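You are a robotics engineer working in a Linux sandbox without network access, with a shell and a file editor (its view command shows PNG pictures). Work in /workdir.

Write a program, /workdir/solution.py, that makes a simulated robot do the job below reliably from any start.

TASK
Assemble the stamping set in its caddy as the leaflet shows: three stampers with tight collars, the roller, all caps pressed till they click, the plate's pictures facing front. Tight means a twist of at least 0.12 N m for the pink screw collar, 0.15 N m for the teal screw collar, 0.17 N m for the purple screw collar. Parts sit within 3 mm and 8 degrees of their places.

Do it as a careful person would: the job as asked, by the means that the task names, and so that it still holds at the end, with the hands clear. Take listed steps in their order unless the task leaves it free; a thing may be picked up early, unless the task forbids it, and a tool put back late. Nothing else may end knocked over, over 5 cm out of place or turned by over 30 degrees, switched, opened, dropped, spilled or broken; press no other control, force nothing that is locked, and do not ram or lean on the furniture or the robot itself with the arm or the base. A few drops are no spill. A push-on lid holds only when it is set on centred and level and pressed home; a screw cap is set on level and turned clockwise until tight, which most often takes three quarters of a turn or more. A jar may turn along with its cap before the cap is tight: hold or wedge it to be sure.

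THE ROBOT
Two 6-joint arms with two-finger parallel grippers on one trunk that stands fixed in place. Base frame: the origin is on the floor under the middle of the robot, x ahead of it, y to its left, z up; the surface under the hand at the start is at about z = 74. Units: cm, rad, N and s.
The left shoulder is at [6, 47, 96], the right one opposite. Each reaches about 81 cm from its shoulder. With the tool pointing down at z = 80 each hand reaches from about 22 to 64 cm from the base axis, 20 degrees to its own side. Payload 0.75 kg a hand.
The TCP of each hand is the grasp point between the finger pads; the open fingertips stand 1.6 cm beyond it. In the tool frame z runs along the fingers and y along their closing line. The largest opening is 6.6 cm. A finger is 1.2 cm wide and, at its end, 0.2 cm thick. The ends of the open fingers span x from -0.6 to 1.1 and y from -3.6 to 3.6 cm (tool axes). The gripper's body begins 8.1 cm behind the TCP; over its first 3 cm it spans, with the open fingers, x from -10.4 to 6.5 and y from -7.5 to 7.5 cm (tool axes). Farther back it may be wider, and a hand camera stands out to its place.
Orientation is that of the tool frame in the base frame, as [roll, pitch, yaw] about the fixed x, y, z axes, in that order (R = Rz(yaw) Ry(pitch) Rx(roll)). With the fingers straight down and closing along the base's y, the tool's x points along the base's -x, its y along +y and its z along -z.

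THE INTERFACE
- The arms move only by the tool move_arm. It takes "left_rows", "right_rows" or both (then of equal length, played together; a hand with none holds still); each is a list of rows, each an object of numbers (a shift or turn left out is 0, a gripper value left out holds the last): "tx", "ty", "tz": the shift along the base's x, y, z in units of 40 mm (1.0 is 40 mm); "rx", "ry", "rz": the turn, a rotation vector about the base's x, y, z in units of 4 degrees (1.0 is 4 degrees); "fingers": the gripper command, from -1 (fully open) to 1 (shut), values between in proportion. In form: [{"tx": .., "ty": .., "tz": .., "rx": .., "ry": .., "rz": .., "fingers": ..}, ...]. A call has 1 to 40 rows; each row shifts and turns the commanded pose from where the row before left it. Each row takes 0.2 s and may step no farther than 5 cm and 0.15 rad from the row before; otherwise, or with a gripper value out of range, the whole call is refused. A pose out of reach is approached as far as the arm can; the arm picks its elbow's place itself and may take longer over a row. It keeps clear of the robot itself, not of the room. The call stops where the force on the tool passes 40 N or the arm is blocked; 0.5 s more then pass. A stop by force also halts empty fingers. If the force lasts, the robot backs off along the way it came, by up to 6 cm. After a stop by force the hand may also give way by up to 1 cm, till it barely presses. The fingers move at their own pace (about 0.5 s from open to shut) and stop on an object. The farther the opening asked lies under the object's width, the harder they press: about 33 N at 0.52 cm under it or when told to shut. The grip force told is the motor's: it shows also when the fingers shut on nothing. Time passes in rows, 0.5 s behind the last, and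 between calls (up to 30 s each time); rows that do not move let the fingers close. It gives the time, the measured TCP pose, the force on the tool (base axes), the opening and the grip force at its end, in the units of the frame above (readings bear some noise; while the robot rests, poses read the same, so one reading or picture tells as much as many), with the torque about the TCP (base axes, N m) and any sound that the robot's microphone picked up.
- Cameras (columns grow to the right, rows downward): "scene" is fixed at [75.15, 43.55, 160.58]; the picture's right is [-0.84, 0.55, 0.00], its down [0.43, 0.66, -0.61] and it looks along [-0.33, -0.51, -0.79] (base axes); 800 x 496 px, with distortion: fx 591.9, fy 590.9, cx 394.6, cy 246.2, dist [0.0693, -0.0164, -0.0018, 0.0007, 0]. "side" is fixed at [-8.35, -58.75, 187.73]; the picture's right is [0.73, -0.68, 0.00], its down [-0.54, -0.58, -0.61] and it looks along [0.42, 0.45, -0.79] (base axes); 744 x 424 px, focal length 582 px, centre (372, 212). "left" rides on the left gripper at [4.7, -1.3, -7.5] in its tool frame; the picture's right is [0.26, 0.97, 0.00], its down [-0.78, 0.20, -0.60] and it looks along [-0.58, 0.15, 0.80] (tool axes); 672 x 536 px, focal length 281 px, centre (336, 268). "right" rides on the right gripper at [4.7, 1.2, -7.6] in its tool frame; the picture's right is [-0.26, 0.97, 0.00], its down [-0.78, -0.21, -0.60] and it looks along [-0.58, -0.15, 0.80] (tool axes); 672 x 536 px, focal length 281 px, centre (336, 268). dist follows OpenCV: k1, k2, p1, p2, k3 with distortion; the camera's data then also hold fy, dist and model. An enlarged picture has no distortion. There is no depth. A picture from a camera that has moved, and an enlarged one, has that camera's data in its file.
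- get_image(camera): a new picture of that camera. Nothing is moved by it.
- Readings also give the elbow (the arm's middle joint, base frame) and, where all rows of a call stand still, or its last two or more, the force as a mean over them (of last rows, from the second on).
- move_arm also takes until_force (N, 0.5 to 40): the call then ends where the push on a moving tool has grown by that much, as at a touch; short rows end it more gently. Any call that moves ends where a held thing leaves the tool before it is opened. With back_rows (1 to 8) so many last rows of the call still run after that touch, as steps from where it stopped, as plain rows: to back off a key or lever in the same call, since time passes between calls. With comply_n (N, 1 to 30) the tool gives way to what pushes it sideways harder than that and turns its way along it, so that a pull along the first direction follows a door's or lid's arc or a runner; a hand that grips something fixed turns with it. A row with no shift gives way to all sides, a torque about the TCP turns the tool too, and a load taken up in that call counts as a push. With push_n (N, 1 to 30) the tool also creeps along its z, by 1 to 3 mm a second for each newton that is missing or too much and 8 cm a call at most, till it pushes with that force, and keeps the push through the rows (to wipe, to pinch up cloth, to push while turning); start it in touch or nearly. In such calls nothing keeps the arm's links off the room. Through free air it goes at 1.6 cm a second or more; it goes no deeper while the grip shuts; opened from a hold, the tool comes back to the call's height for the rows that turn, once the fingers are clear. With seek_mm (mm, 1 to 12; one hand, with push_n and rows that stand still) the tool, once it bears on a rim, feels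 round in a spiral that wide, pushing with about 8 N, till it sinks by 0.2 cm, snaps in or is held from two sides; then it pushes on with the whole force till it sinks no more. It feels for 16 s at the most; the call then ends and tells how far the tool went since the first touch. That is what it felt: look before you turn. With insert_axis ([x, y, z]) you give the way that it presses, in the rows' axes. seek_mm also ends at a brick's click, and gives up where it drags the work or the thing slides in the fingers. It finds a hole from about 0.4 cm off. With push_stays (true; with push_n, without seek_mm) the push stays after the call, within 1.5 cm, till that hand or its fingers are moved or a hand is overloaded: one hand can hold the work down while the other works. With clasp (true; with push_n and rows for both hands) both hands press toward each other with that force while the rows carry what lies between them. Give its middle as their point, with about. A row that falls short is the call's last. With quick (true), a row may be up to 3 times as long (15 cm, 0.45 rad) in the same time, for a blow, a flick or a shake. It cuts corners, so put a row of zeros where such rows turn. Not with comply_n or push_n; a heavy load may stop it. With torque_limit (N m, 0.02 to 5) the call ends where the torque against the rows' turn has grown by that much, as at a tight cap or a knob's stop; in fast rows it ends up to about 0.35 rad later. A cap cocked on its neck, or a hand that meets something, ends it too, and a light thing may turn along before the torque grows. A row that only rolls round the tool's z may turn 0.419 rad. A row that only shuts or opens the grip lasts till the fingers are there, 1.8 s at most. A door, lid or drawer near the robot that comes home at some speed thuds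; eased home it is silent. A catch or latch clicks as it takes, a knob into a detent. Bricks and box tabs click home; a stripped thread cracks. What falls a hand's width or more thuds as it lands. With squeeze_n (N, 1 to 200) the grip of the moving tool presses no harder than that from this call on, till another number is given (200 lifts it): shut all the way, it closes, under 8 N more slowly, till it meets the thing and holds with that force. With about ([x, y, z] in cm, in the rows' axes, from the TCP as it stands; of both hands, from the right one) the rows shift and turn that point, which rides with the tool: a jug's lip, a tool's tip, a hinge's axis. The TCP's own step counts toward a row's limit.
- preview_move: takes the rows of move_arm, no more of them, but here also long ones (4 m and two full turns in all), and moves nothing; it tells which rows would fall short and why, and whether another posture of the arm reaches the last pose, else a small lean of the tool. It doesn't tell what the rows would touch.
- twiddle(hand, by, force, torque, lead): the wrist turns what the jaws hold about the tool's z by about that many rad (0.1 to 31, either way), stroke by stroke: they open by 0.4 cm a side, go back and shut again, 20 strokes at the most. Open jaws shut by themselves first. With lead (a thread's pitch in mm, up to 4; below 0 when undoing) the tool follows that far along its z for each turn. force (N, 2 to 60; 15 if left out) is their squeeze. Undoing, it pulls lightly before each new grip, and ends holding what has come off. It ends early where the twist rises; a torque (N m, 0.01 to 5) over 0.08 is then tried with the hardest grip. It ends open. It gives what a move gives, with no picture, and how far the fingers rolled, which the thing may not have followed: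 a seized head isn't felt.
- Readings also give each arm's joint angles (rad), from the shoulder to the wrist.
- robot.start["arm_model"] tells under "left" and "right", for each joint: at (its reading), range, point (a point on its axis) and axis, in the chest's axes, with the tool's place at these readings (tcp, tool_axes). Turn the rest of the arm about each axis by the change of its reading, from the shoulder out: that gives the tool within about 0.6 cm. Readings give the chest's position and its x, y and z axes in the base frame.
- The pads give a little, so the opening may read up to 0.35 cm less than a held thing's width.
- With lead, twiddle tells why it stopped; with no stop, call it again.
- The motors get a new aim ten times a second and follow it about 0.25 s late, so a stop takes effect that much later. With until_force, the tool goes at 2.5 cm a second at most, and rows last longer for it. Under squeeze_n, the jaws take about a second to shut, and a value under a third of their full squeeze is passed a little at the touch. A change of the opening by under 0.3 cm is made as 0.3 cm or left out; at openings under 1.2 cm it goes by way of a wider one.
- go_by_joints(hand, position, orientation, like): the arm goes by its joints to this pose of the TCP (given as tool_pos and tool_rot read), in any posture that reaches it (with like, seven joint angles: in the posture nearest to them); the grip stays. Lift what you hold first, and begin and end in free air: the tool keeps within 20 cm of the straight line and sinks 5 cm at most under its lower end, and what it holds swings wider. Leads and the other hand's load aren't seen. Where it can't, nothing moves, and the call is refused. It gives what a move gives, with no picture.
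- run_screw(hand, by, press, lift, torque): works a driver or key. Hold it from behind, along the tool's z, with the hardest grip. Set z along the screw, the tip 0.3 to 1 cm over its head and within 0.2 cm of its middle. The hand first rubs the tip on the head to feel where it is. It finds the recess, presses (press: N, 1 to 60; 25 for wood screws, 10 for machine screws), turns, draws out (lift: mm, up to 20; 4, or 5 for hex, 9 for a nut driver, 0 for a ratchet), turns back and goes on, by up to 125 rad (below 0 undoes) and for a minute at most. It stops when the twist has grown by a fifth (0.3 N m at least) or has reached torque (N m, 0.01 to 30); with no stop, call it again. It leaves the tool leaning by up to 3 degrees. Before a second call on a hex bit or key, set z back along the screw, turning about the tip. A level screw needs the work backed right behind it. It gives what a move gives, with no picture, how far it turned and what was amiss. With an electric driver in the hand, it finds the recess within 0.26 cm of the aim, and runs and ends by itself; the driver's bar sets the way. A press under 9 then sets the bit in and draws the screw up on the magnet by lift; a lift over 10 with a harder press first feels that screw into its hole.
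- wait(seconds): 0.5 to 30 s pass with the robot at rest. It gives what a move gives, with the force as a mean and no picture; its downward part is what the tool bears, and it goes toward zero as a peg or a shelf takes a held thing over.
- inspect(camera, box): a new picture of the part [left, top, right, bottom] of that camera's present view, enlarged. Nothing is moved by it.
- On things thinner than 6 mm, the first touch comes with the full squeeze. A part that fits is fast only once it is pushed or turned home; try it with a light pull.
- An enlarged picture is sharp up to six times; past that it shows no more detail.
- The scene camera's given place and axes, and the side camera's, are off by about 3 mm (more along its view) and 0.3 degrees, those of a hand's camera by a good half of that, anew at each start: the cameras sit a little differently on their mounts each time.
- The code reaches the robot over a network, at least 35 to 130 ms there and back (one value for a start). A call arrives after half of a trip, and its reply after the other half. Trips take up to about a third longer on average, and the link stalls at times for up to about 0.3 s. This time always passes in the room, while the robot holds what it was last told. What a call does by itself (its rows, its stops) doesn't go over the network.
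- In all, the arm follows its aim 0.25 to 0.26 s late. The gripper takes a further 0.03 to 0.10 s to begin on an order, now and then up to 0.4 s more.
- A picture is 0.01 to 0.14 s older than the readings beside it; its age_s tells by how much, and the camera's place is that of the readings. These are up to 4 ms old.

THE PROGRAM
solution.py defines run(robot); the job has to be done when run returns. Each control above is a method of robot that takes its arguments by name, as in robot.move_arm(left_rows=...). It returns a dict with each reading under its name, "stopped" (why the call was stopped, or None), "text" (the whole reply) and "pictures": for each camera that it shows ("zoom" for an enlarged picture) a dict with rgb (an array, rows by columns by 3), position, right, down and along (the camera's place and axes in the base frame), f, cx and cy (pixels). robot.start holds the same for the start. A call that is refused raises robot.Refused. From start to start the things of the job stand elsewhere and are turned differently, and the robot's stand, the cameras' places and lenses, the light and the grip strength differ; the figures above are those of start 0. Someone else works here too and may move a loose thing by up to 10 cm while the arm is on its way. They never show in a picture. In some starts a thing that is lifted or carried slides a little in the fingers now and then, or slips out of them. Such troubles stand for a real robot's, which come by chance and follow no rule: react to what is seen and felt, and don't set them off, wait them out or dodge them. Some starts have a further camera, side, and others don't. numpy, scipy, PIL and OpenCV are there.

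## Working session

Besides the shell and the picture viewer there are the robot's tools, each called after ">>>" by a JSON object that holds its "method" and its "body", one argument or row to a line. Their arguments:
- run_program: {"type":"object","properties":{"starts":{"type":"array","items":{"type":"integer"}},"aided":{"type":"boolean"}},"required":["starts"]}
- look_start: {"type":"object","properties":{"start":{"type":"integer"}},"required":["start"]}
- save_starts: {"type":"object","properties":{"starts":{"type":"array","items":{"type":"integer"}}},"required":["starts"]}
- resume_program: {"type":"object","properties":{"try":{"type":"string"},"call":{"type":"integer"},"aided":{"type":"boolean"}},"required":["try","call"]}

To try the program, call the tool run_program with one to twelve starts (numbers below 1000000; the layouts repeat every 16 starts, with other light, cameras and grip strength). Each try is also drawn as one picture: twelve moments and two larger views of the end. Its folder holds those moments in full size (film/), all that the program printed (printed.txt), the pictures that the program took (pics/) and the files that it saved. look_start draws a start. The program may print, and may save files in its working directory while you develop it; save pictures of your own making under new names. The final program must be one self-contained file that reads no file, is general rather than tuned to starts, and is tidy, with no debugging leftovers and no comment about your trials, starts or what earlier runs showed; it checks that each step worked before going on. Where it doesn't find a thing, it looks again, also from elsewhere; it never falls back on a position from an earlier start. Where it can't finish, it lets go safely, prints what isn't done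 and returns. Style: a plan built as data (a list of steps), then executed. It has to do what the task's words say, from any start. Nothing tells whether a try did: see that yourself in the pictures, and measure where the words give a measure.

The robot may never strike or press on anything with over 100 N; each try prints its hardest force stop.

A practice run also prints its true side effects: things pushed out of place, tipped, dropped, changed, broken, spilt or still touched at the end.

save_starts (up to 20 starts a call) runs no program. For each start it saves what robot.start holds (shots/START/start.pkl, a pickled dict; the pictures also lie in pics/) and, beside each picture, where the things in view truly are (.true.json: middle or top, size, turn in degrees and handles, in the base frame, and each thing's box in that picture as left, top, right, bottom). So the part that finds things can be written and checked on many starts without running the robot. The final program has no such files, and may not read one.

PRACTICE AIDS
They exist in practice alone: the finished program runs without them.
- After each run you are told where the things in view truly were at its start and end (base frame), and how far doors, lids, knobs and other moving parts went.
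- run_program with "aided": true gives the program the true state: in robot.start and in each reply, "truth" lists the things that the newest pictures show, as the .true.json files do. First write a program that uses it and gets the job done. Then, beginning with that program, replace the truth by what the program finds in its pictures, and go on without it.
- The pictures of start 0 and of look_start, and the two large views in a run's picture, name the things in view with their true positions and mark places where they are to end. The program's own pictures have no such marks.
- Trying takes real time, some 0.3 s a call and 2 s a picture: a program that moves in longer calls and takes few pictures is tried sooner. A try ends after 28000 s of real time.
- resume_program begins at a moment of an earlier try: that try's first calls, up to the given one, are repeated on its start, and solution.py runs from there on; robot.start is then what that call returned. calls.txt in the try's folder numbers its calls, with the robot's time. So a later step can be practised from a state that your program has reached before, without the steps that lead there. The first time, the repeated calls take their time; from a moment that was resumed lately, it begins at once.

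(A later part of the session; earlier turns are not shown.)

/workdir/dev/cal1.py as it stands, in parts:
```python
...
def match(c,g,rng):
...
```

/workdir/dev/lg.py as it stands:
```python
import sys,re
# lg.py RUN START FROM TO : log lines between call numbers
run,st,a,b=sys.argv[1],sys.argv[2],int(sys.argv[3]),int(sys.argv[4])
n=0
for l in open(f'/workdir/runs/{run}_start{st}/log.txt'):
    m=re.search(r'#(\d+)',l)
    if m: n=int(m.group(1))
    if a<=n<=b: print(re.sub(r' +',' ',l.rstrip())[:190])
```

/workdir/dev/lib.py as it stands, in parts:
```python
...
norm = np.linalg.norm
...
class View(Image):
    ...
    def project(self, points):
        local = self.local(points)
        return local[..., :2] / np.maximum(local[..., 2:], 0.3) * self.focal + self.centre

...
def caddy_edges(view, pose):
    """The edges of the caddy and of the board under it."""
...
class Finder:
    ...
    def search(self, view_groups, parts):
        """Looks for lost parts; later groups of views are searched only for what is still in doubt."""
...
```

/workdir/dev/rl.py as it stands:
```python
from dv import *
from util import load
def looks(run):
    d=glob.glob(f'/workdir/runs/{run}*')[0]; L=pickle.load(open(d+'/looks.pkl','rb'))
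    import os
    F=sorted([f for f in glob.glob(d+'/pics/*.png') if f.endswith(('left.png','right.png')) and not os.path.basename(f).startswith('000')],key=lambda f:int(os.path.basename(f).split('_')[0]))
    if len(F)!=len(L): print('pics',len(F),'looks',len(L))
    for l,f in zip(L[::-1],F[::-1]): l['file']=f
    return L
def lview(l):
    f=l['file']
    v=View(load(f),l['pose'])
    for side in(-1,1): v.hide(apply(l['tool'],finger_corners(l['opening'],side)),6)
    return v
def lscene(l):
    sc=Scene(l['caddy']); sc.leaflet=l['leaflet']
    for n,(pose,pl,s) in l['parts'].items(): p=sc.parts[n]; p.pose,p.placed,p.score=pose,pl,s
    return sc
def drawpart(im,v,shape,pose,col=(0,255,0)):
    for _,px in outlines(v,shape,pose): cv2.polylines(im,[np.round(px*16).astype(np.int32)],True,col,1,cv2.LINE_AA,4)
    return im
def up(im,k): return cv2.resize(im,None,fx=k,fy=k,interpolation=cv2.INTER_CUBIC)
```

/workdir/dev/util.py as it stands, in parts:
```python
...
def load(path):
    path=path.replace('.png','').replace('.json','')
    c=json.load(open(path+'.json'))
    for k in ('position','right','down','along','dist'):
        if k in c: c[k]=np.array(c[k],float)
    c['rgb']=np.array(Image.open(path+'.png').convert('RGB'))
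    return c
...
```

```bash
cd /workdir; python dev/lg.py 024 32 775 817; echo ...... 35; python dev/lg.py 024 35 455 504; echo ..... 37;  python dev/lg.py 024 37 735 785
```

```text
 #776 look right: not registered
 #776 locate s0.92 [ 59.25 -20.08 75.67] err [ 0.12 -0.01 0.07] tilt 0/0
 #782 look right: not registered
 #782 held s0.92 sup0.90 w3.24 foot [ 1.1 -0.01 1.69] err [ 0.26 -0.04 0.02] tilt 1/1
 #784 look right: not registered
 #784 held s0.90 sup0.85 w3.24 foot [ 1.09 -0. 1.69] err [ 0.25 -0.09 0.04] tilt 1/2
 place seat right tilt 45 az 73 camz -0.7 q [ 0.79 1.1 0.74 0.57 0.66 -0.8 ]
 restate True right [ 5. -13. 11. 7. -14. -10.] -> [ 4. 0. 6. 10. -12. -12.]
 #789 look right: not registered
 #789 held s0.91 sup0.85 w3.24 foot [ 1.11 -0.01 1.7 ] err [0.09 0.14 0.12] tilt 0/1
 #789 line_up pink barrel s0.61 sup0.55 moved [-0.01 0.03 0.03] err [-0.03 0.03 0.09] tilt 1/0 dyaw 2
 land 4 [-0. 0.16 0.25] trim [ -0. -1. 13. 9. -9. -14.]
 #798 look right: not registered
 #798 held s0.90 sup0.85 w3.24 foot [ 1.1 -0.01 1.7 ] err [0.07 0.22 0.09] tilt 0/1
 #798 line_up pink barrel s0.59 sup0.60 moved [0. 0.03 0.03] err [-0.01 0.12 0.12] tilt 2/0 dyaw 2
 #798 lower from [-0.03 0. 1.82] [ 0. -0.2 -0.2]
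 #801 lowered False [0.11 0.28 0.53] F [2. 1.3 6.6]
 #802 look right: not registered
 #802 held s0.50 sup0.54 w3.24 foot [1.16 0.01 1.72] err [-0.03 0.18 0.04] tilt 1/15
 #805 look right: not registered
 #805 held s0.98 sup1.00 w3.24 foot [1.23 0.01 1.38] err [0.04 0.09 0.15] tilt 16/16
 #805 line_up pink barrel s0.63 sup0.63 moved [0.01 0.01 0.01] err [0. 0.05 0.13] tilt 3/0 dyaw 2
 #814 look right: not registered
 #814 held s0.95 sup0.96 w3.24 foot [1.23 0. 1.38] err [-0.01 0.06 0.16] tilt 0/1
 #814 line_up pink barrel s0.66 sup0.60 moved [-0. 0.02 0.01] err [0.01 0.11 0.14] tilt 4/0 dyaw 2
 #814 lower from [-0.04 -0. 1.68] [-0.3 0.1 -0. ]
 #817 lowered False [0.16 0.15 0.61] F [-1.8 -2.9 7.9]
...... 35
 #457 held s0.68 sup0.86 w4.80 foot [0.63 0. 1.91] err [-0.14 -0.05 0.12] tilt 1/0
 #457 line_up purple barrel s0.44 sup0.52 moved [0.01 0.01 0. ] err [-0.09 -0.06 0.09] tilt 1/0 dyaw 0
 #462 held s0.70 sup0.91 w4.80 foot [0.65 0.02 1.93] err [-0.18 -0.11 0.16] tilt 1/1
 #462 line_up purple barrel s0.55 sup0.72 moved [-0.01 0. 0. ] err [-0.1 -0.05 0.09] tilt 1/0 dyaw 1
 #462 lower from [-0.02 0. 1.52] [ 0.8 -0.1 -0.1]
 #465 lowered False [0.16 0.13 0.36] F [-1.1 -1.2 13.1]
 #466 held s0.54 sup0.62 w4.83 foot [0.84 0.05 2.09] err [-0.23 -0.18 -0.13] tilt 1/13
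 #469 held s0.56 sup0.63 w4.83 foot [0.83 0.06 2.09] err [-0.25 -0.13 -0.11] tilt 0/12
 #469 line_up purple barrel s0.66 sup0.92 moved [-0. -0. -0.] err [-0.13 -0.07 0.09] tilt 1/0 dyaw 0
 #476 held s0.57 sup0.67 w4.83 foot [0.84 0.07 2.09] err [-0.26 -0.17 -0.1 ] tilt 0/12
 #476 line_up purple barrel s0.68 sup0.96 moved [ 0.01 0. -0. ] err [-0.12 -0.07 0.08] tilt 1/0 dyaw 0
 #476 lower from [ 0.04 -0.02 1.67] [-0.2 -0.3 -0.1]
 #479 lowered False [0.19 0.12 0.36] F [ 4.4 2.9 11.2]
 #480 held s0.63 sup0.78 w4.83 foot [0.84 0.06 2. ] err [-0.19 -0.09 0.01] tilt 5/11
 #482 MOVED purple jelly [52.0, -10.2, 81.3] 2 -> [52.4, -9.7, 81.4] 8
 #485 MOVED purple jelly [52.4, -9.7, 81.4] 8 -> [51.8, -10.2, 81.2] 0
 #486 held s0.40 sup0.38 w4.80 foot [1.17 0.04 1.92] err [-0.29 -0.28 -0.18] tilt 10/26
 #486 line_up purple barrel s0.66 sup0.96 moved [-0.01 -0. 0. ] err [-0.15 -0.08 0.08] tilt 0/0 dyaw 0
 #489 held s0.38 sup0.34 w4.80 foot [1.16 0.04 1.9 ] err [-0.28 -0.23 -0.19] tilt 0/16
 #489 line_up purple barrel s0.62 sup0.85 moved [-0. 0.01 0.01] err [-0.14 -0.07 0.09] tilt 1/0 dyaw 0
 #494 held s0.40 sup0.38 w4.80 foot [1.15 0.06 1.9 ] err [-0.24 -0.19 -0.2 ] tilt 0/16
 #494 line_up purple barrel s0.60 sup0.82 moved [-0. 0. 0.] err [-0.15 -0.07 0.1 ] tilt 0/0 dyaw 0
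 #494 lower from [-0. -0.03 1.56] [-0.3 -0.1 -0.1]
 #497 lowered True [0.05 0.12 0.12] F [6.4 4.5 9.5]
 #503 check_seated purple collar s0.63 sup0.78 moved [0.04 0.01 0.48] err [-0.17 -0.08 0.09] tilt 17/17
 TROUBLE #503 the purple collar does not sit right
..... 37
 #738 held s0.93 sup0.93 w3.15 foot [0.9 0.03 1.82] err [-0.02 -0.02 0.08] tilt 0/1
 #738 line_up pink barrel s0.61 sup0.72 moved [0. 0.02 0. ] err [-0. 0.12 0.07] tilt 0/0 dyaw 1
 #743 look right: not registered
 #743 held s0.87 sup0.99 w3.15 foot [0.89 0.03 1.83] err [0.01 0.01 0.12] tilt 1/1
 #743 line_up pink barrel s0.62 sup0.85 moved [0.02 0.02 0. ] err [0.03 0.16 0.07] tilt 1/0 dyaw 1
 #743 lower from [-0.03 -0.07 1.7 ] [0.6 0.2 0. ]
 #746 lowered False [0.15 0.29 0.7 ] F [-1.1 -2.3 12.1]
 #747 held s0.81 sup0.95 w3.14 foot [0.92 0.03 1.82] err [-0.12 0.09 0.27] tilt 4/4
 #750 look right: not registered
 #750 held s0.87 sup0.87 w3.14 foot [0.93 0.02 1.82] err [ 0.03 -0.02 0.22] tilt 0/1
 #750 line_up pink barrel s0.58 sup0.82 moved [0. 0.01 0. ] err [0.01 0.08 0.07] tilt 1/0 dyaw 1
 #759 look right: not registered
 #759 held s0.85 sup0.84 w3.14 foot [0.92 0.02 1.82] err [0.01 0.02 0.14] tilt 0/1
 #759 line_up pink barrel s0.60 sup0.85 moved [ 0.01 0.01 -0.01] err [0.01 0.09 0.06] tilt 1/0 dyaw 1
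 #768 look right: not registered
 #768 held s0.82 sup0.90 w3.14 foot [0.93 0.02 1.81] err [0.02 0.01 0.15] tilt 0/1
 #768 line_up pink barrel s0.55 sup0.72 moved [0.01 0.01 0.01] err [0.03 0.11 0.07] tilt 1/0 dyaw 1
 #771 held s0.82 sup0.84 w3.14 foot [0.93 0.02 1.82] err [-0.19 0.06 0.17] tilt 1/1
 #771 line_up pink barrel s0.52 sup0.68 moved [-0.04 0. 0. ] err [-0.08 0.11 0.07] tilt 2/0 dyaw 1
 #771 lower from [ 0.06 -0.03 1.55] [-0.8 -0.1 -0.3]
 #774 lowered False [0.26 0.21 0.54] F [1.1 0.2 4. ]
 #775 look right: not registered
 #775 held s0.69 sup0.75 w3.14 foot [0.93 0.02 1.83] err [0.16 0.16 0.53] tilt 1/3
 #777 MOVED pink jelly [41.7, 8.5, 81.4] 3 -> [41.6, 9.1, 81.3] 10
 #779 MOVED pink jelly [41.6, 9.1, 81.3] 9 -> [42.2, 8.7, 81.3] 8
 #784 check_seated pink collar s0.62 sup0.69 moved [0.66 0.17 0.13] err [-0.11 -0.06 0.05] tilt 2/7
 TROUBLE #784 the pink collar does not sit right
```

```bash
cd /workdir; ls runs/024_start37 | head -50 | tr '\n' ' '; echo; sed -n 740,747p runs/024_start37/calls.txt | cut -c1-400; ls runs/024_start37/pics | wc -l; ls runs/024_start37/pics | tail -5
```

```text
calls.txt film film.png log.txt looks.pkl pics printed.txt solution.py state0_131.pkl state10_711.pkl state10_803.pkl state10_884.pkl state10_933.pkl state1_61.pkl state2_181.pkl state3_247.pkl state4_283.pkl state5_1062.pkl state5_1119.pkl state5_1184.pkl state5_1255.pkl state5_326.pkl state6_363.pkl state7_404.pkl state8_536.pkl state9_575.pkl 
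740 1117.5 s move_arm
741 1118.9 s move_arm
742 1121.7 s move_arm
743 1121.7 s get_image
744 1123.4 s move_arm
745 1125.2 s move_arm
746 1126.2 s move_arm
747 1126.3 s get_image
604
990_zoom.png
991_zoom.json
991_zoom.png
997_left.json
997_left.png
```

```bash
cd /workdir; python - <<'E'
import re,glob,numpy as np
np.set_printoptions(precision=2,suppress=True)
SH={'left':np.array([6,47.]),'right':np.array([6,-47.])}
from collections import defaultdict
R=defaultdict(list)
for f in sorted(glob.glob('runs/024_*/log.txt')):
    step=None;hand=None
    for l in open(f):
        m=re.match(r'STEP (\d+) (\w+) (.*) #',l)
        if m: step=m.group(3)
        m=re.match(r'\s+place (\w+).* (left|right) tilt (\d+)',l)
        if m: kind,hand,tilt=m.groups()
        m=re.search(r'lower from \[(.*?)\]',l)
        if m: a=np.array(m.group(1).split(),float)
        m=re.search(r'lowered (\w+) \[(.*?)\] F \[(.*?)\]',l)
        if m and kind=='seat':
            b=np.array(m.group(2).split(),float); u=np.array([50,0])-SH[hand]; u/=np.linalg.norm(u); d=(b-a)[:2]
            R[step.split()[-1],hand].append((m.group(1)=='True',d@u,d@[-u[1],u[0]],b[2]))
for k,v in sorted(R.items()):
    v=np.array(v,float); ok=v[:,0]>0
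    print(k,'n',len(v),'fail',(~ok).sum(),'ok radial/side',v[ok,1:3].mean(0),'sd',v[ok,1:3].std(0),'z',v[ok,3].mean().round(2), 'fail',v[~ok,1:].mean(0) if (~ok).any() else '')
E
```

```text
('barrel', 'left') n 42 fail 16 ok radial/side [0.12 0.03] sd [0.06 0.07] z 0.09 fail [0.37 0.07 1.3 ]
('barrel', 'right') n 29 fail 24 ok radial/side [0.1  0.04] sd [0.05 0.09] z 0.07 fail [0.36 0.1  1.69]
('cap', 'left') n 8 fail 1 ok radial/side [0.04 0.03] sd [0.07 0.03] z -0.15 fail [ 0.18 -0.06  0.24]
('cap', 'right') n 24 fail 0 ok radial/side [0.05 0.04] sd [0.09 0.07] z -0.27 fail 
('collar', 'left') n 3 fail 3 ok radial/side [nan nan] sd [nan nan] z nan fail [ 0.39 -0.4   0.99]
('collar', 'right') n 39 fail 12 ok radial/side [0.09 0.05] sd [0.07 0.06] z 0.05 fail [0.25 0.01 0.53]
('handle', 'right') n 10 fail 4 ok radial/side [ 0.02 -0.02] sd [0.05 0.06] z -0.03 fail [ 0.2  -0.12  1.46]
('jelly', 'left') n 36 fail 10 ok radial/side [0.07 0.03] sd [0.07 0.06] z 0.04 fail [0.25 0.03 0.54]
('jelly', 'right') n 11 fail 8 ok radial/side [0.06 0.01] sd [0.06 0.02] z -0.01 fail [ 0.14 -0.02  0.79]
('plate', 'left') n 3 fail 1 ok radial/side [-0.04  0.02] sd [0.04 0.06] z -0.4 fail [0.42 0.65 0.47]
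('plate', 'right') n 8 fail 3 ok radial/side [0.02 0.03] sd [0.03 0.05] z -0.05 fail [0.86 0.43 0.93]
('roll', 'right') n 8 fail 0 ok radial/side [0.11 0.1 ] sd [0.06 0.11] z 0.06 fail <stdin>:21: RuntimeWarning: Mean of empty slice.
numpy/_core/_methods.py:136: RuntimeWarning: invalid value encountered in divide
  ret = um.true_divide(
numpy/_core/_methods.py:222: RuntimeWarning: Degrees of freedom <= 0 for slice
  ret = _var(a, axis=axis, dtype=dtype, out=out, ddof=ddof,
numpy/_core/_methods.py:180: RuntimeWarning: invalid value encountered in divide
  arrmean = um.true_divide(arrmean, div, out=arrmean,
numpy/_core/_methods.py:211: RuntimeWarning: invalid value encountered in divide
  ret = um.true_divide(
numpy/_core/_methods.py:144: RuntimeWarning: invalid value encountered in scalar divide
  ret = ret.dtype.type(ret / rcount)
```

```bash
cd /workdir; python dev/lg.py 024 45 160 275 | grep -v "not registered"; echo ...... 39; python dev/lg.py 024 39 660 741 | grep -v "not registered"
```

```text
 #163 locate s0.85 [ 57.15 -12.15 77.83] err [-0.5 1.15 0.43] tilt 3/0 dyaw -1
 #169 held s0.79 sup0.69 w3.23 foot [2.06 0.04 4.79] err [-0.48 1.25 0.51] tilt 2/1 dyaw -0
 #171 held s0.82 sup0.74 w3.23 foot [2.05 0.03 4.77] err [-0.51 1.18 0.54] tilt 2/1 dyaw -0
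 place seat right tilt 21 az 60 camz -0.4 q [ 0.78 0.79 1.28 0.14 0.7 -0.4 ]
 #176 held s0.63 sup0.58 w3.23 foot [2.06 0.05 4.71] err [-0.17 1.1 0.43] tilt 1/2 dyaw 0
 #185 held s0.69 sup0.62 w3.23 foot [2.05 0.06 4.71] err [-0.21 1.1 0.42] tilt 0/2 dyaw -0
 #185 lower from [-0.03 0. 1.92] [ 0.1 0.2 -0.2]
 #187 lowered False [0.22 0.31 1.79] F [-0.7 0.2 12. ]
 #188 held s0.68 sup0.60 w3.23 foot [2.36 0.09 4.56] err [-0.21 1.18 0.39] tilt 5/2 dyaw -0
 #191 held s0.66 sup0.59 w3.23 foot [2.35 0.08 4.56] err [-0.19 1.24 0.39] tilt 1/3 dyaw -0
 #194 held s0.65 sup0.54 w3.23 foot [2.35 0.08 4.56] err [-0.21 1.33 0.49] tilt 0/3 dyaw -0
 #194 lower from [-0.02 0.04 1.99] [ 0.2 -0.1 -0.1]
 #196 lowered False [0.22 0.37 1.83] F [ 1.5 0.2 11.6]
 #197 held s0.67 sup0.58 w3.23 foot [2.6 0.1 4.45] err [-0.18 1.3 0.4 ] tilt 2/1 dyaw -0
 #203 held s0.66 sup0.57 w3.23 foot [2.85 0.1 4.18] err [-0.16 1.31 0.51] tilt 7/3 dyaw 0
 #208 held s0.66 sup0.58 w3.23 foot [2.83 0.1 4.23] err [-0.21 1.51 0.55] tilt 0/3 dyaw 1
 #208 lower from [0.09 0.01 2.05] [ 0.1 -0.2 -0.2]
 #210 lowered False [0.34 0.42 1.91] F [-3.2 -3.4 9.5]
 #211 held s0.66 sup0.60 w3.23 foot [3.03 0.13 4.13] err [-0.24 1.52 0.47] tilt 1/1 dyaw 0
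 #217 held s0.64 sup0.56 w3.20 foot [3.23 0.07 3.83] err [-0.17 1.6 0.57] tilt 6/4 dyaw 2
 #226 held s0.60 sup0.48 w3.20 foot [3.32 0.06 3.77] err [-0.38 1.95 0.68] tilt 1/2 dyaw 3
 #235 held s0.61 sup0.53 w3.20 foot [3.4 0.06 3.7 ] err [-0.29 2.05 0.71] tilt 1/3 dyaw 3
 land 4 [ 0.26 -0.08 0.22] trim [ -2. -18. -3. 13. -2. -8.]
 #244 held s0.57 sup0.45 w3.23 foot [3.52 0.07 3.64] err [-0.27 2.17 0.68] tilt 1/6 dyaw 3
 #253 held s0.59 sup0.47 w3.20 foot [3.49 0.07 3.63] err [-0.21 2.29 0.81] tilt 1/4 dyaw 3
 #253 lower from [0.08 0.12 2.21] [ 0.7 -0. -0.4]
 #255 lowered False [0.47 0.85 2.26] F [-1. -1.3 21. ]
 #256 held s0.53 sup0.42 w3.20 foot [3.42 0.06 3.66] err [-0.07 2.53 0.79] tilt 3/11 dyaw 3
 restate True right [0. 0. 0. 0. 0. 0.] -> [ 0. 0. -3. -26. 0. 25.]
 place rest [ 57.05 -12.25 75.24] up [0.04 0.04 1. ] v100.0 right tilt 43 az 72 camz -0.7 q [ 0.41 0.88 1.29 0.94 0.66 -1.53]
 #268 held s0.76 sup0.63 w3.20 foot [ 3.36 -0. 3.63] err [-0.42 1.81 0.65] tilt 3/4 dyaw 4
 land 1 [-0.1 0.17 -0.1 ] trim [-2. -7. -3. -1. 0. 2.]
 #270 lower from [-0.1 0.17 0.3 ] [ 0.1 0.4 -0.1]
 #271 lowered False [0.04 0.3 0.25] F [-9.9 -5.3 9.8]
 TROUBLE #271 the teal barrel does not go in
...... 39
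 #666 stroke 1005 w4.79 0.04 0.01 -0.00 0.04 -0.02 -0.01 -0.00
 #689 stroke 1101 w4.67 -0.01 0.02 0.01 0.00 -0.02 -0.01 -0.05 0.08 0.16 0.24 0.27 0.28 0.28 0.26 0.37 0.43 TIGHT
 #694 check_seated purple collar s0.58 sup0.64 moved [-0.1 0.09 -0.04] err [0.12 0.06 0.01] tilt 1/0
 => truth [46.5, -15.3, 80.8] tilt 0 yaw -12.0 off seat [-0.23 0.04 -0.04]
STEP 8 put teal collar #694 t1112
 grasp right tilt 0 az 25 camz -0.0 q [ 0.24 0.38 2.16 -0.03 0.55 -0.23] h1.1 rise 2.1 1 0.3s
 #700 locate s0.88 [ 39.36 -39.53 75.58] err [ 0.11 0.07 -0.02] tilt 0/0
 grasp right tilt 0 az 140 camz 0.0 q [ 0.24 0.39 2.15 -0.03 0.55 -0.26] h0.9 rise 2.2 1 0.4s
 #704 locate s0.91 [ 39.4 -39.52 75.54] err [ 0.16 0.08 -0.06] tilt 0/0
 #710 held s0.89 sup0.89 w3.91 foot [0.44 0.03 1.75] err [ 0.27 0.02 -0.02] tilt 1/0
 #712 held s0.78 sup0.83 w3.91 foot [ 0.46 -0.01 1.73] err [0.22 0.02 0.03] tilt 1/0
 place seat right tilt 1 az -115 camz 0.0 q [ 0.79 0.92 0.9 -0.04 1.3 -0.6 ]
 #717 held s0.72 sup0.81 w3.91 foot [0.46 0.05 1.73] err [0.04 0.12 0.02] tilt 0/1
 #717 line_up teal barrel s0.31 sup0.27 moved [ 0. -0.01 -0. ] err [ 0.05 -0.14 0.01] tilt 3/0 dyaw -0
 #720 held s0.63 sup0.70 w3.91 foot [0.46 0.05 1.73] err [-0.01 0.08 -0.04] tilt 0/2
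 #720 line_up teal barrel s0.17 sup0.00 moved [-0. 0. 0.] err [ 0.05 -0.12 0.01] tilt 2/0 dyaw -0
 #720 lower from [-0.02 -0.02 1.6 ] [-0.1 0.1 -0. ]
 #723 lowered False [-0.04 0.28 0.36] F [ 5.3 6. 12.9]
 #724 held s0.62 sup0.69 w3.91 foot [0.47 0.06 1.49] err [0.01 0.04 0.08] tilt 4/4
 #727 held s0.67 sup0.74 w3.91 foot [0.47 0.06 1.48] err [-0.02 0.13 0.02] tilt 0/1
 #727 line_up teal barrel s0.16 sup0.00 moved [0. 0. 0.] err [ 0.05 -0.12 0.01] tilt 2/0 dyaw -0
 #730 held s0.62 sup0.64 w3.91 foot [0.47 0.06 1.49] err [-0.05 0.04 0.11] tilt 0/1
 #730 line_up teal barrel s0.14 sup0.00 moved [0. 0. 0.] err [ 0.05 -0.12 0.01] tilt 2/0 dyaw -0
 #730 lower from [-0.06 -0.06 1.54] [ 0.3 0.2 -0.1]
 #734 lowered True [-0.07 0.27 0.13] F [ 5. 5.3 10.9]
 #740 check_seated teal collar s0.73 sup0.95 moved [0.12 0.25 0.31] err [ 0.13 0.04 -0.15] tilt 15/10
 TROUBLE #740 the teal collar does not sit right
```

```bash
cd /workdir; python dev/lg.py 024 45 0 190 | cut -c1-130; cat src/35_caddy.py
```

```text
 #39 look right: not registered
 #61 survey 278s caddy [47.95 -7. 77.2 ] leaflet [66.77 -7.22]
 teal barrel [ 57.57 -13.87 77.21] s0.71 az -80 err [-0.08 -0.56 -0.19] tilt 1/0 dyaw -2
 teal jelly [36.92 13.22 75.99] s0.63 az -93 err [ 0.07 0.02 -0.01] tilt 0/0
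 teal cap [31.34 -4.5 75.82] s0.71 az 30 err [-0.31 0.8 0.02] tilt 0/0
 purple barrel [29.91 25.19 75.86] s0.59 az 86 err [-0.64 -1.01 -1.14] tilt 18/16 dyaw -4
 purple jelly [31.02 12.15 75.5 ] s0.52 az -161 err [-0.23 0.05 -0.5 ] tilt 15/0
STEP 0 put purple barrel #61 t67
 grasp left tilt 21 az 110 camz -0.3 q [-0.84 0.47 1.98 0.21 0.99 -2.61] h4.4 rise 2.9 1 0.6s
 #67 look left: not registered
 #67 locate s0.72 [30.67 26.31 77.08] err [0.12 0.11 0.08] tilt 16/16 dyaw -2
 grasp left tilt 22 az 108 camz -0.4 q [-0.82 0.44 1.97 0.24 1.04 -2.63] h4.4 rise 2.9 1 0.2s
 #73 look left: not registered
 #73 locate s0.73 [30.68 26.3 77.04] err [0.13 0.1 0.04] tilt 16/16 dyaw -2
 grasp left tilt 22 az 108 camz -0.4 q [-0.82 0.44 1.97 0.23 1.03 -2.63] h4.4 rise 2.9 1 0.2s
 #79 look left: not registered
 #79 locate s0.72 [30.66 26.28 77.09] err [0.1 0.08 0.09] tilt 16/16 dyaw -2
 #85 look left: not registered
 #85 held s0.72 sup0.60 w4.03 foot [3.08 0.06 4.32] err [0.09 0.09 0.13] tilt 16/16 dyaw -2
 #87 look left: not registered
 #87 held s0.69 sup0.55 w4.03 foot [3.09 0.03 4.31] err [0.13 0.05 0.08] tilt 16/16 dyaw -2
 place seat left tilt 37 az -60 camz -0.6 q [-0.97 1.05 0.82 -0.05 0.58 0.19]
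 #92 held s0.65 sup0.57 w4.03 foot [3.1 0.05 4.37] err [ 0.03 -0.07 0.11] tilt 0/0 dyaw -1
 land 4 [ 0.08 -0.21 0.4 ] trim [ 1. -0. 16. -5. -8. 5.]
 #101 held s0.64 sup0.57 w4.03 foot [3.09 0.06 4.39] err [ 0.08 -0.08 0.08] tilt 1/1 dyaw -1
 land 4 [ 0.17 -0.09 0.06] trim [-1. -4. 16. 1. -4. 1.]
 #110 held s0.65 sup0.60 w4.03 foot [3.09 0.06 4.39] err [ 0.03 -0.06 0.07] tilt 0/0 dyaw 0
 land 4 [ 0.05 -0.15 0.2 ] trim [-0. -3. 18. 1. -8. -0.]
 #119 held s0.64 sup0.57 w4.03 foot [3.09 0.06 4.39] err [ 0.03 -0.11 0.12] tilt 0/0 dyaw 0
 #128 held s0.69 sup0.55 w4.03 foot [3.09 0.06 4.38] err [ 0.05 -0.05 0.11] tilt 0/0 dyaw -0
 #134 lower from [ 0. -0. 2.06] [-0.1 -0.1 -0.1]
 #138 lowered True [ 0.08 -0.03 0.11] F [ 3. -4. 8.9]
 #143 check_seated purple barrel s0.79 sup0.74 moved [ 0.04 -0.03 0.07] err [ 0.06 -0.08 0.06] tilt 1/0 dyaw -0
 => truth [46.6, -10.3, 78.2] tilt 0 yaw -150.0 off seat [ 0.01 -0. -0. ]
STEP 1 put teal barrel #143 t237
 grasp right tilt 23 az 69 camz -0.4 q [ 0.46 0.92 1.07 0.34 0.87 -0.96] h4.4 rise 2.3 1 0.1s
 #153 look right: not registered
 #153 locate s0.80 [ 57.08 -11.92 77.65] err [-0.57 1.39 0.25] tilt 3/0 dyaw -1
 grasp right tilt 19 az 72 camz -0.3 q [ 0.51 0.99 0.9 0.26 1.01 -0.87] h4.4 rise 2.4 1 0.1s
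 #159 look right: not registered
 #159 locate s0.81 [ 57.11 -12.2 77.66] err [-0.54 1.1 0.26] tilt 3/0 dyaw -1
 grasp right tilt 19 az 72 camz -0.3 q [ 0.51 0.98 0.91 0.27 1. -0.87] h4.4 rise 2.4 1 0.2s
 #163 look right: not registered
 #163 locate s0.85 [ 57.15 -12.15 77.83] err [-0.5 1.15 0.43] tilt 3/0 dyaw -1
 #169 look right: not registered
 #169 held s0.79 sup0.69 w3.23 foot [2.06 0.04 4.79] err [-0.48 1.25 0.51] tilt 2/1 dyaw -0
 #171 look right: not registered
 #171 held s0.82 sup0.74 w3.23 foot [2.05 0.03 4.77] err [-0.51 1.18 0.54] tilt 2/1 dyaw -0
 place seat right tilt 21 az 60 camz -0.4 q [ 0.78 0.79 1.28 0.14 0.7 -0.4 ]
 #176 held s0.63 sup0.58 w3.23 foot [2.06 0.05 4.71] err [-0.17 1.1 0.43] tilt 1/2 dyaw 0
 #185 held s0.69 sup0.62 w3.23 foot [2.05 0.06 4.71] err [-0.21 1.1 0.42] tilt 0/2 dyaw -0
 #185 lower from [-0.03 0. 1.92] [ 0.1 0.2 -0.2]
 #187 lowered False [0.22 0.31 1.79] F [-0.7 0.2 12. ]
 #188 held s0.68 sup0.60 w3.23 foot [2.36 0.09 4.56] err [-0.21 1.18 0.39] tilt 5/2 dyaw -0
# ---------------------------------------------------------------- the caddy and its board
# The caddy's frame lies in the middle of its top, x away from the robot.

CADDY_HALF, CADDY_HEIGHT, CHAMFER = np.array([5.31, 13.21]), 2.4, 0.23
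BOARD_MIDDLE, BOARD_HALF, BOARD_HEIGHT = np.array([-5.0, 0.0]), np.array([14.9, 31.4]), 0.8
SOCKETS = {'pink': (-1.9, 10.3), 'teal': (-1.9, 3.9), 'purple': (-1.9, -3.3), 'yellow': (-1.9, -10.3)}
SOCKET_SIZES = {'pink': 1.11, 'teal': 1.51, 'purple': 1.91, 'yellow': 0.885}
SLOT_MIDDLE, SLOT_HALF = np.array([3.7, 0.5]), np.array([0.15, 3.05])
TABLE_HEIGHT = 74.0


def side_points(middle, normal, distance, half_length, count):
    """Points along a straight side, each with that side's normal."""
    places = np.linspace(-half_length, half_length, count)[:, None] * np.cross(Z, normal)
    return np.c_[np.r_[middle, 0] + normal * distance + places, np.tile(normal, (count, 1))]


def rectangle_points(middle, half, corner, spacing):
    sides = []
    for axis, sign in itertools.product((0, 1), (-1, 1)):
        length = half[1 - axis] - corner
        if length > 0:
            sides.append(side_points(middle, sign * np.eye(3)[axis], half[axis], length, int(2 * length / spacing) + 2))
    return np.concatenate(sides)


def caddy_rim():
    """Points on the edges of the caddy's top, and the walls' outward normals."""
    holes = [rectangle_points(SLOT_MIDDLE, SLOT_HALF, 0.3, 0.7)]
    for colour, middle in SOCKETS.items():
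        size = SOCKET_SIZES[colour]
        sides, half, count = (14, 0.0, 1) if colour == 'yellow' else (6, 0.42 * size, 4)
        holes += [side_points(middle, normal, size, half, count)
                  for normal in compass(np.arange(sides) * 2 * np.pi / sides)]
    rim = np.r_[rectangle_points((0, 0), CADDY_HALF, 1.4, 0.6), np.concatenate(holes) * [1, 1, 1, -1, -1, -1]]
    return rim[:, :3], rim[:, 3:]


CADDY_RIM = caddy_rim()
BOARD_RIM = np.split(rectangle_points(BOARD_MIDDLE, BOARD_HALF, 1.4, 1.2), 2, 1)


def picture_normals(view, points, tangents, outward):
    """Unit normals in the picture of the edges through the points, on their outward side."""
    pixels = view.project(points)
    along = unit(view.project(points + 0.01 * tangents) - pixels)
    normals = along[:, ::-1] * [-1, 1]
    return normals * np.sign(((view.project(points + 0.01 * outward) - pixels) * normals).sum(1))[:, None]


def caddy_edges(view, pose):
    """The edges of the caddy and of the board under it."""
    eye = apply(inv(pose), view.eye[None])[0]
    points, walls = CADDY_RIM
    chamfer_seen = ((walls + Z) * (eye - points)).sum(1, keepdims=True) > 0
    top = points - CHAMFER * np.where(chamfer_seen, Z, walls)
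    points, sides = BOARD_RIM
    side_seen = (sides * (eye - points)).sum(1, keepdims=True) > 0
    board = points - Z * (CADDY_HEIGHT + BOARD_HEIGHT / 2 * side_seen)
    points, outward = apply(pose, np.r_[top, board]), np.r_[walls, sides] @ pose[:3, :3].T
    style = np.r_[np.full(len(top), DARKER), np.full(len(board), WARMER)]
    return Edges(points, picture_normals(view, points, np.cross(Z, outward), outward), style)


def caddy_pattern():
    """Points on the bright caddy (+1) and on the dark board and in the sockets (-1)."""
    top, board = rectangle_points((0, 0), CADDY_HALF, 1.0, 1.0), -CADDY_HEIGHT * Z
    bright = [top[:, :3] - top[:, 3:] * inset for inset in (0.5, 1.2)]
    dark = [top[:, :3] + top[:, 3:] * offset + board for offset in (2.2, 3.6)]
    ring = compass(np.arange(8) * np.pi / 4)
    for colour, middle in SOCKETS.items():
        bright.append(np.r_[middle, 0] + ring * (SOCKET_SIZES[colour] + 0.8))
        dark.append(np.r_[middle, 0] + ring * SOCKET_SIZES[colour] * 0.55)
    bright, dark = np.concatenate(bright), np.concatenate(dark)
    return np.r_[bright, dark], np.r_[np.ones(len(bright)), -np.ones(len(dark))]


CADDY_PATTERN = caddy_pattern()


def caddy_look(view):
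    """High on the cream caddy, low on the grey board and on coloured things."""
    warmth = view.feature('warmth')
    return view.feature('light') + 2 * np.minimum(warmth, 0.15) - 2 * np.maximum(view.feature('saturation') - 0.25, 0)


def find_caddy(view):
    """The caddy's pose from a view of the whole table, or None."""
    height = TABLE_HEIGHT + BOARD_HEIGHT + CADDY_HEIGHT
    look, found = caddy_look(view), []
    for x, y in itertools.product((36, 46, 56), (-22, -10, 2, 14)):
        def place(amounts):
            return shift(np.array([x, y, height]) + amounts * [1, 1, 0]) @ turn(Z, amounts[:, 2])
        amounts, score = best_placing(view, look, *CADDY_PATTERN, place, np.array([4, 4, 0.15]), 500, 4)
        found.append((score, place(amounts[None])[0]))
    score, pose = max(found, key=lambda item: item[0])
    fit = fit_edges([view], caddy_edges, pose, np.diag([1, 1, 0, 0, 0, 0.05]), (6, 4, 3, 2, 2))
    return fit.pose if score > 0.55 and fit.support > 0.35 else None


def register(view, caddy, covariance, mask=None):
    """Corrects the view's pose by the caddy's edges; gives the fit, or None if it is in doubt."""
    freedom = np.linalg.cholesky(covariance)
    doubt = view.focal[0] * np.sqrt(np.trace(covariance[3:, 3:])) + view.scale(caddy[:3, 3]) * np.sqrt(
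        np.trace(covariance[:3, :3]))
    eye, camera = shift(view.eye), view.pose
    if doubt > 20:
        def place(amounts):
            return nudge(eye, amounts @ freedom.T) @ inv(eye) @ caddy
        amounts, score = best_placing(view, caddy_look(view), *CADDY_PATTERN, place, np.full(6, 1.2))
        if score < 0.6:
            return None
        view.pose = caddy @ inv(place(amounts[None])[0]) @ camera
    reaches = [r for r in (14, 10, 7, 5) if r < 1.5 * doubt] + [4, 3, 2, 2]
    fit = fit_edges([view], caddy_edges, caddy, freedom, reaches, view.eye, None if mask is None else [mask])
    view.pose = caddy @ inv(fit.pose) @ view.pose
    surprise = norm(np.linalg.solve(freedom, twist_to(camera, view.pose)))
    if fit.count < 25 or fit.support < 0.4 or surprise > 7:
        view.pose = camera
        return None
    return fit


LEAFLET_HALF, LEAFLET_LEAN = 21.0, rad(30)


def leaflet_pattern():
    """Points on the white leaflet (+1) and on the table in front of it and beside it (-1)."""
    across, up = np.linspace(-1, 1, 30)[:, None] * Y, np.sin(LEAFLET_LEAN) * X + np.cos(LEAFLET_LEAN) * Z
    white = [across * (LEAFLET_HALF - 0.7) + up * height for height in (0.6, 1.5)]
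    wood = [across * (LEAFLET_HALF + 3) - X * ahead for ahead in (0.6, 1.5)]
    for side, height in itertools.product((-Y, Y), (1, 2, 3, 4, 5)):
        white.append([side * (LEAFLET_HALF - inset) + up * height for inset in (0.7, 2.0)])
        wood.append([side * (LEAFLET_HALF + offset) + up * height for offset in (0.7, 2.0)])
    white, wood = np.concatenate(white), np.concatenate(wood)
    return np.r_[white, wood], np.r_[np.ones(len(white)), -np.ones(len(wood))]


def find_leaflet(views, caddy):
    """The pose of the middle of the leaflet's lower edge, or None."""
    points, signs = leaflet_pattern()
    beyond = caddy @ shift([BOARD_MIDDLE[0] + BOARD_HALF[0] + 8, 0, -CADDY_HEIGHT - BOARD_HEIGHT])

    def place(amounts):
        return beyond @ shift(amounts * [1, 1, 0]) @ turn(Z, amounts[:, 2])

    found = []
    for view in views:
        amounts, score = best_placing(view, -10 * view.feature('saturation'), points, signs, place, np.array([3, 8, 0.15]))
        pose = place(amounts[None])[0]
        found.append((score * view.sample(view.clear, view.project(apply(pose, points))).mean() ** 0.5, pose))
    score, pose = max(found, key=lambda item: item[0])
    return pose if score > 0.5 else None
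```

```bash
cd /workdir; cat dev/dv.py dev/util.py | head -60; cat > dev/v1.py <<'E'
from rl import *
import sys
run=sys.argv[1]; ns=[int(a) for a in sys.argv[2:]]
L=looks(run); ims=[]
if not ns: print([(l['n'],l['hand'][0]) for l in L][:40]); sys.exit()
for l in L:
    if l['n'] in ns:
        v=lview(l); im=np.ascontiguousarray(load(l['file'])['rgb'].copy())
        e=caddy_edges(v,l['caddy'])
        for p in v.project(e.points):
            if abs(p).max()<2000: cv2.circle(im,tuple(np.round(p*16).astype(int)),16,(255,0,0),-1,cv2.LINE_AA,4)
        cv2.putText(im,str(l['n']),(5,20),0,.7,(255,255,0),2); ims.append(im)
while len(ims)%2: ims.append(ims[0]*0)
cv2.imwrite('/workdir/tmp/a.png',np.concatenate([np.concatenate(ims[i:i+2],1) for i in range(0,len(ims),2)])[...,::-1])
E
cd dev; python v1.py 024_start45
```

```text
from lib import *
import pickle,time,glob,json
from util import load,truth,sheet
np.set_printoptions(precision=2,suppress=True,linewidth=200)
def dots(im,uv,col=(0,255,0),r=1.):
    for u in np.clip(uv,-1e3,1e4): cv2.circle(im,(int(u[0]*16),int(u[1]*16)),int(16*r),col,-1,cv2.LINE_AA,4)
    return im
def shot(s,cam='scene'):
    p=pickle.load(open(f'/workdir/shots/{s}/start.pkl','rb'))['pictures'][cam]
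    return View(p,upright_pose(camera_of(p)))
def pics(run):
    P=pickle.load(open(glob.glob(f'/workdir/runs/{run:03d}_*/pics.pkl')[0],'rb'))
    for p in P: p['pic']['rgb']=cv2.imdecode(p['pic']['png'],1)
    return P
def tag(im,t):
    im=np.ascontiguousarray(im).copy(); cv2.putText(im,t,(4,14),0,.5,(255,255,0),1,cv2.LINE_AA); return im
def rpics(d):
    P=pickle.load(open(f'/workdir/runs/{d}/pics.pkl','rb'))
    for p in P: p['pic']['rgb']=cv2.imdecode(p['pic']['png'],1)
    return P
import json, numpy as np, cv2, pickle, glob
from PIL import Image
def load(path):
    path=path.replace('.png','').replace('.json','')
    c=json.load(open(path+'.json'))
    for k in ('position','right','down','along','dist'):
        if k in c: c[k]=np.array(c[k],float)
    c['rgb']=np.array(Image.open(path+'.png').convert('RGB'))
    return c
def Rc(c): return np.array([c['right'],c['down'],c['along']]).T
def K(c): return np.array([[c['f'],0,c['cx']],[0,c.get('fy',c['f']),c['cy']],[0,0,1.]])
def ray(c,uv):
    uv=np.array(uv,float).reshape(-1,1,2)
    n=cv2.undistortPoints(uv,K(c),c.get('dist',np.zeros(5))).reshape(-1,2)
    return np.c_[n,np.ones(len(n))]@Rc(c).T
def onz(c,uv,z):
    d=ray(c,uv); t=(z-c['position'][2])/d[:,2]
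    return c['position']+d*t[:,None]
def proj(c,P):
    P=(np.array(P,float).reshape(-1,3)-c['position'])@Rc(c)
    return cv2.projectPoints(P,np.zeros(3),np.zeros(3),K(c),c.get('dist',np.zeros(5)))[0].reshape(-1,2)
def truth(s):
    T={}
    for f in glob.glob(f'/workdir/shots/{s}/pics/*.true.json'):
        for t in json.load(open(f))['things']: T[t['name']]=t
    return T
def ortho(c,z,x0,x1,y0,y1,s):
    # picture: up = +x, left = +y
    xs=x1-(np.arange(int((x1-x0)*s))+.5)/s; ys=y1-(np.arange(int((y1-y0)*s))+.5)/s
    X,Y=np.meshgrid(xs,ys,indexing='ij')
    uv=proj(c,np.c_[X.ravel(),Y.ravel(),np.full(X.size,z)]).reshape(X.shape+(2,)).astype(np.float32)
    return cv2.remap(c['rgb'],uv[...,0],uv[...,1],cv2.INTER_CUBIC)
def sheet(ims,cols,path,scale=1):
    ims=[Image.fromarray(i) if isinstance(i,np.ndarray) else i for i in ims]
    if scale!=1: ims=[i.resize((int(i.width*scale),int(i.height*scale)),Image.LANCZOS) for i in ims]
    w=max(i.width for i in ims);h=max(i.height for i in ims)
    W=Image.new('RGB',(w*cols,h*((len(ims)+cols-1)//cols)))
    for j,i in enumerate(ims): W.paste(i,((j%cols)*w,(j//cols)*h))
    W.save(path)
def grid(im,x0,x1,y0,y1,s,step=1):
[(10, 'l'), (13, 'l'), (16, 'l'), (19, 'l'), (22, 'l'), (25, 'l'), (30, 'r'), (33, 'r'), (36, 'r'), (39, 'r'), (42, 'r'), (45, 'r'), (67, 'l'), (73, 'l'), (79, 'l'), (85, 'l'), (87, 'l'), (92, 'l'), (101, 'l'), (110, 'l'), (119, 'l'), (128, 'l'), (143, 'l'), (153, 'r'), (159, 'r'), (163, 'r'), (169, 'r'), (171, 'r'), (176, 'r'), (185, 'r'), (188, 'r'), (191, 'r'), (194, 'r'), (197, 'r'), (203, 'r'), (208, 'r'), (211, 'r'), (217, 'r'), (226, 'r'), (235, 'r')]
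```

```bash
cd /workdir/dev; python v1.py 024_start45 30 33 36 42 45 176; cat ../src/30_view.py | sed -n 95,282p
```

```text
    def __init__(self, picture, pose):
        self.pose, rgb = pose, picture['rgb']
        self.focal = np.array([picture['f'], picture.get('fy', picture['f'])])
        self.centre = np.array([picture['cx'], picture['cy']]) - 0.5
        if 'dist' in picture:
            matrix = np.array([[self.focal[0], 0, self.centre[0]], [0, self.focal[1], self.centre[1]], [0, 0, 1]])
            rgb = cv2.undistort(rgb, matrix, np.asarray(picture['dist'], float))
        super().__init__(rgb)

    def crop(self, point, half, fineness):
        """The view straight toward a point, out to half cm from it, at no more than this fineness."""
        along = unit(point - self.eye)
        right = unit(np.cross(self.pose[:3, 1], along))
        axes, distance = np.c_[right, np.cross(along, right), along], norm(point - self.eye)
        native = self.scale(point)
        fineness = min(fineness, max(native, 8.0))
        size, focal = 2 * int(half * fineness), fineness * distance
        grid = np.dstack([*(np.indices((size, size))[::-1] - (size - 1) / 2) / focal, np.ones((size, size))])
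        pixels = self.project(self.eye + grid @ axes.T * distance)
        rgb = cv2.GaussianBlur(self.rgb, (0, 0), 0.4 * native / fineness) if native > 1.3 * fineness else self.rgb
        crop = View({'rgb': self.sample(rgb, pixels), 'f': focal, 'cx': size / 2, 'cy': size / 2}, make_pose(self.eye, axes))
        crop.fineness = fineness
        crop.clear = (self.sample(self.clear.astype(np.float32), pixels) > 0.99).astype(np.uint8)
        return crop

    @property
    def eye(self):
        return self.pose[:3, 3]

    def local(self, points):
        return (points - self.eye) @ self.pose[:3, :3]

    def project(self, points):
        local = self.local(points)
        return local[..., :2] / np.maximum(local[..., 2:], 0.3) * self.focal + self.centre

    def scale(self, point):
        """Pixels per cm at this point."""
        return self.focal[0] / max(self.local(point)[2], 1.0)

    def on_level(self, pixels, height):
        rays = np.concatenate([(pixels - self.centre) / self.focal, np.ones_like(pixels[..., :1])], -1)
        rays = rays @ self.pose[:3, :3].T
        return self.eye + rays * (height - self.eye[2]) / np.minimum(rays[..., 2:], -1e-3)

    @staticmethod
    def sample(image, pixels):
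        flat = np.clip(pixels, -1e4, 1e4).astype(np.float32).reshape(-1, pixels.shape[-2], 2)
        values = cv2.remap(image, flat, None, cv2.INTER_LINEAR)
        return values.reshape(pixels.shape[:-1] + image.shape[2:])

    def hide(self, points, margin, mask=None, value=0):
        """Blanks the convex body with these corners, and margin pixels round it."""
        local = self.local(points)
        ahead, behind = local[local[:, 2] >= 0.5], local[local[:, 2] < 0.5]
        if not len(ahead):
            return
        share = (ahead[:, None, 2:] - 0.5) / (ahead[:, None, 2:] - behind[None, :, 2:])
        local = np.r_[ahead, (ahead[:, None] + share * (behind[None] - ahead[:, None])).reshape(-1, 3)]
        hull = cv2.convexHull(np.round(local[:, :2] / local[:, 2:] * self.focal + self.centre).astype(np.int32))
        mask = self.clear if mask is None else mask
        cv2.fillConvexPoly(mask, hull, value)
        cv2.polylines(mask, [hull], True, value, max(1, int(2 * margin)))


@dataclass
class Edges:
    """Points on a model's edges, the outward normals in the picture and what to look for there."""
    points: np.ndarray
    normals: np.ndarray
    style: np.ndarray
    colour: str = ''


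OUTLINE, CREASE, DARKER, WARMER = range(4)


def edge_strength(view, edges, pixels):
    """How much each place along each normal (at half-pixel steps) looks like the edge sought."""
    def fall(values, gap):
        padded = np.pad(values, [(0, 0), (gap, gap)] + [(0, 0)] * (values.ndim - 2), 'edge')
        return padded[:, :-2 * gap], padded[:, 2 * gap:]

    if not edges.colour:
        darker = np.subtract(*fall(view.sample(view.feature('light'), pixels), 2))
        warmer = -np.subtract(*fall(view.sample(view.feature('warmth'), pixels), 2))
        return np.where(edges.style[:, None] == DARKER, darker, warmer)
    inner, outer = fall(view.sample(view.feature('smooth'), pixels), 2)
    contrast = norm(inner - outer, axis=-1) / (0.5 * norm(inner + outer, axis=-1) + 50)
    on_outline = edges.style[:, None] == OUTLINE
    if edges.colour == 'pale':
        bluer = (inner - outer)[..., 2] / (0.5 * (inner + outer)[..., 2] + 30)
        greyer = -np.subtract(*fall(view.sample(view.feature('saturation'), pixels), 2))
        return np.where(on_outline, 1.5 * (np.maximum(bluer, 0) + np.maximum(greyer, 0)), contrast)
    inside, outside = fall(view.sample(view.feature(edges.colour), pixels), 5)
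    return contrast * np.where(on_outline, inside * (1 - 0.85 * outside), np.maximum(inside, outside))


def find_edges(view, edges, reach, clear):
    """Distances (pixels) along the normals to the picture's edges, and which were found and in view."""
    steps = np.arange(-np.ceil(reach) - 2.5, np.ceil(reach) + 2.6, 0.5)
    middles = view.project(edges.points)
    pixels = middles[:, None] + steps[:, None] * edges.normals[:, None]
    usable = view.sample(clear, pixels) > 0
    strength = edge_strength(view, edges, pixels)
    peaks = (strength >= np.roll(strength, 1, 1)) & (strength >= np.roll(strength, -1, 1))
    peaks &= (np.abs(steps) <= reach) & np.roll(usable, 3, 1) & np.roll(usable, -3, 1)
    best = np.clip(np.argmax(strength * peaks * np.exp(-0.7 * (steps / reach) ** 2), 1), 1, len(steps) - 2)
    rows = np.arange(len(best))
    before, peak, after = (strength[rows, best + k] for k in (-1, 0, 1))
    offsets = steps[best] + 0.25 * np.clip((before - after) / np.minimum(before - 2 * peak + after, -1e-6), -1, 1)
    middle = len(steps) // 2
    in_view = usable[:, middle - 3] & usable[:, middle + 3] & (view.local(edges.points)[:, 2] > 2)
    return offsets, in_view & peaks[rows, best] & (peak > 0.025), in_view


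@dataclass
class Fit:
    pose: np.ndarray
    information: np.ndarray
    support: float
    count: int


def fit_edges(views, model, pose, freedom, reaches, pivot=None, masks=None):
    """Fits a pose to the edges in the views.

    model(view, pose) gives the edges; freedom is the 6 x n matrix whose columns are the
    twists about the pivot, one standard deviation long, by which the pose may be off.
    """
    pivot = pose[:3, 3] if pivot is None else pivot
    start, amounts = shift(-pivot) @ pose, np.zeros(freedom.shape[1])
    masks = masks or [view.clear for view in views]
    information, support, count = np.zeros((6, 6)), 0.0, 0
    for reach in reaches:
        slopes, offsets, count = [np.zeros((0, 6))], [np.zeros(0)], 0
        for view, clear in zip(views, masks):
            edges = model(view, pose)
            if not len(edges.points):
                continue
            offset, found, in_view = find_edges(view, edges, reach, clear)
            local, normals = view.local(edges.points[found]), edges.normals[found] * view.focal
            along = np.c_[normals, -(normals * local[:, :2]).sum(1) / local[:, 2]] / local[:, 2:]
            along = along @ view.pose[:3, :3].T
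            slopes.append(np.c_[along, np.cross(edges.points[found] - pivot - freedom[:3] @ amounts, along)])
            offsets.append(offset[found])
            count += in_view.sum()
        slopes, offsets = np.concatenate(slopes), np.concatenate(offsets)
        design, change, width = slopes @ freedom, np.zeros_like(amounts), max(0.3 * reach, 0.6)
        weights = np.ones(len(offsets))
        for spread in (2 * width, width, width, width):
            weights = 1 / (1 + ((offsets - design @ change) / spread) ** 2) ** 2 / (2 * width) ** 2
            normal = design.T @ (design * weights[:, None]) + np.eye(len(amounts))
            change = np.linalg.solve(normal, design.T @ (weights * offsets) - amounts)
        amounts = amounts + change
        twist = freedom @ amounts
        pose = make_pose(pivot + twist[:3], rotation_of(twist[3:])) @ start
        information = slopes.T @ (slopes * weights[:, None])
        support = (np.abs(offsets - design @ change) < 0.6 * reach).sum() / max(count, 1)
    return Fit(pose, information, support, count)


def best_placing(view, feature, points, signs, place, spread, tries=1500, rounds=5):
    """Searches by sampling for the placing at which a pattern of signs best matches a feature map.

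    place(amounts) gives the poses of the pattern's points for rows of amounts.
    """
    random = np.random.default_rng(0)
    image = np.dstack([cv2.GaussianBlur(feature, (0, 0), 1.5), view.clear.astype(np.float32)])
    middle, scatter, best, score = np.zeros(len(spread)), np.diag(spread), None, -1.0
    for _ in range(rounds):
        amounts = middle + random.standard_normal((tries, len(spread))) @ scatter.T
        amounts[0] = middle if best is None else best
        values, seen = np.moveaxis(view.sample(image, view.project(apply(place(amounts), points))), -1, 0)
        total = seen.sum(1, keepdims=True) + 1e-6
        values = values - (values * seen).sum(1, keepdims=True) / total
        pattern = signs - (signs * seen).sum(1, keepdims=True) / total
        scores = (values * pattern * seen).sum(1) / np.sqrt(
            (values ** 2 * seen).sum(1) * (pattern ** 2 * seen).sum(1) + 1.0)
        scores *= np.minimum(total[:, 0] / (0.35 * len(points)), 1)
        elite = amounts[np.argsort(-scores)[:25]]
        best, score = elite[0], scores.max()
        middle = elite[:5].mean(0)
        scatter = np.linalg.cholesky(np.cov(elite.T) + np.diag((0.02 * spread) ** 2))
    return best, score
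```

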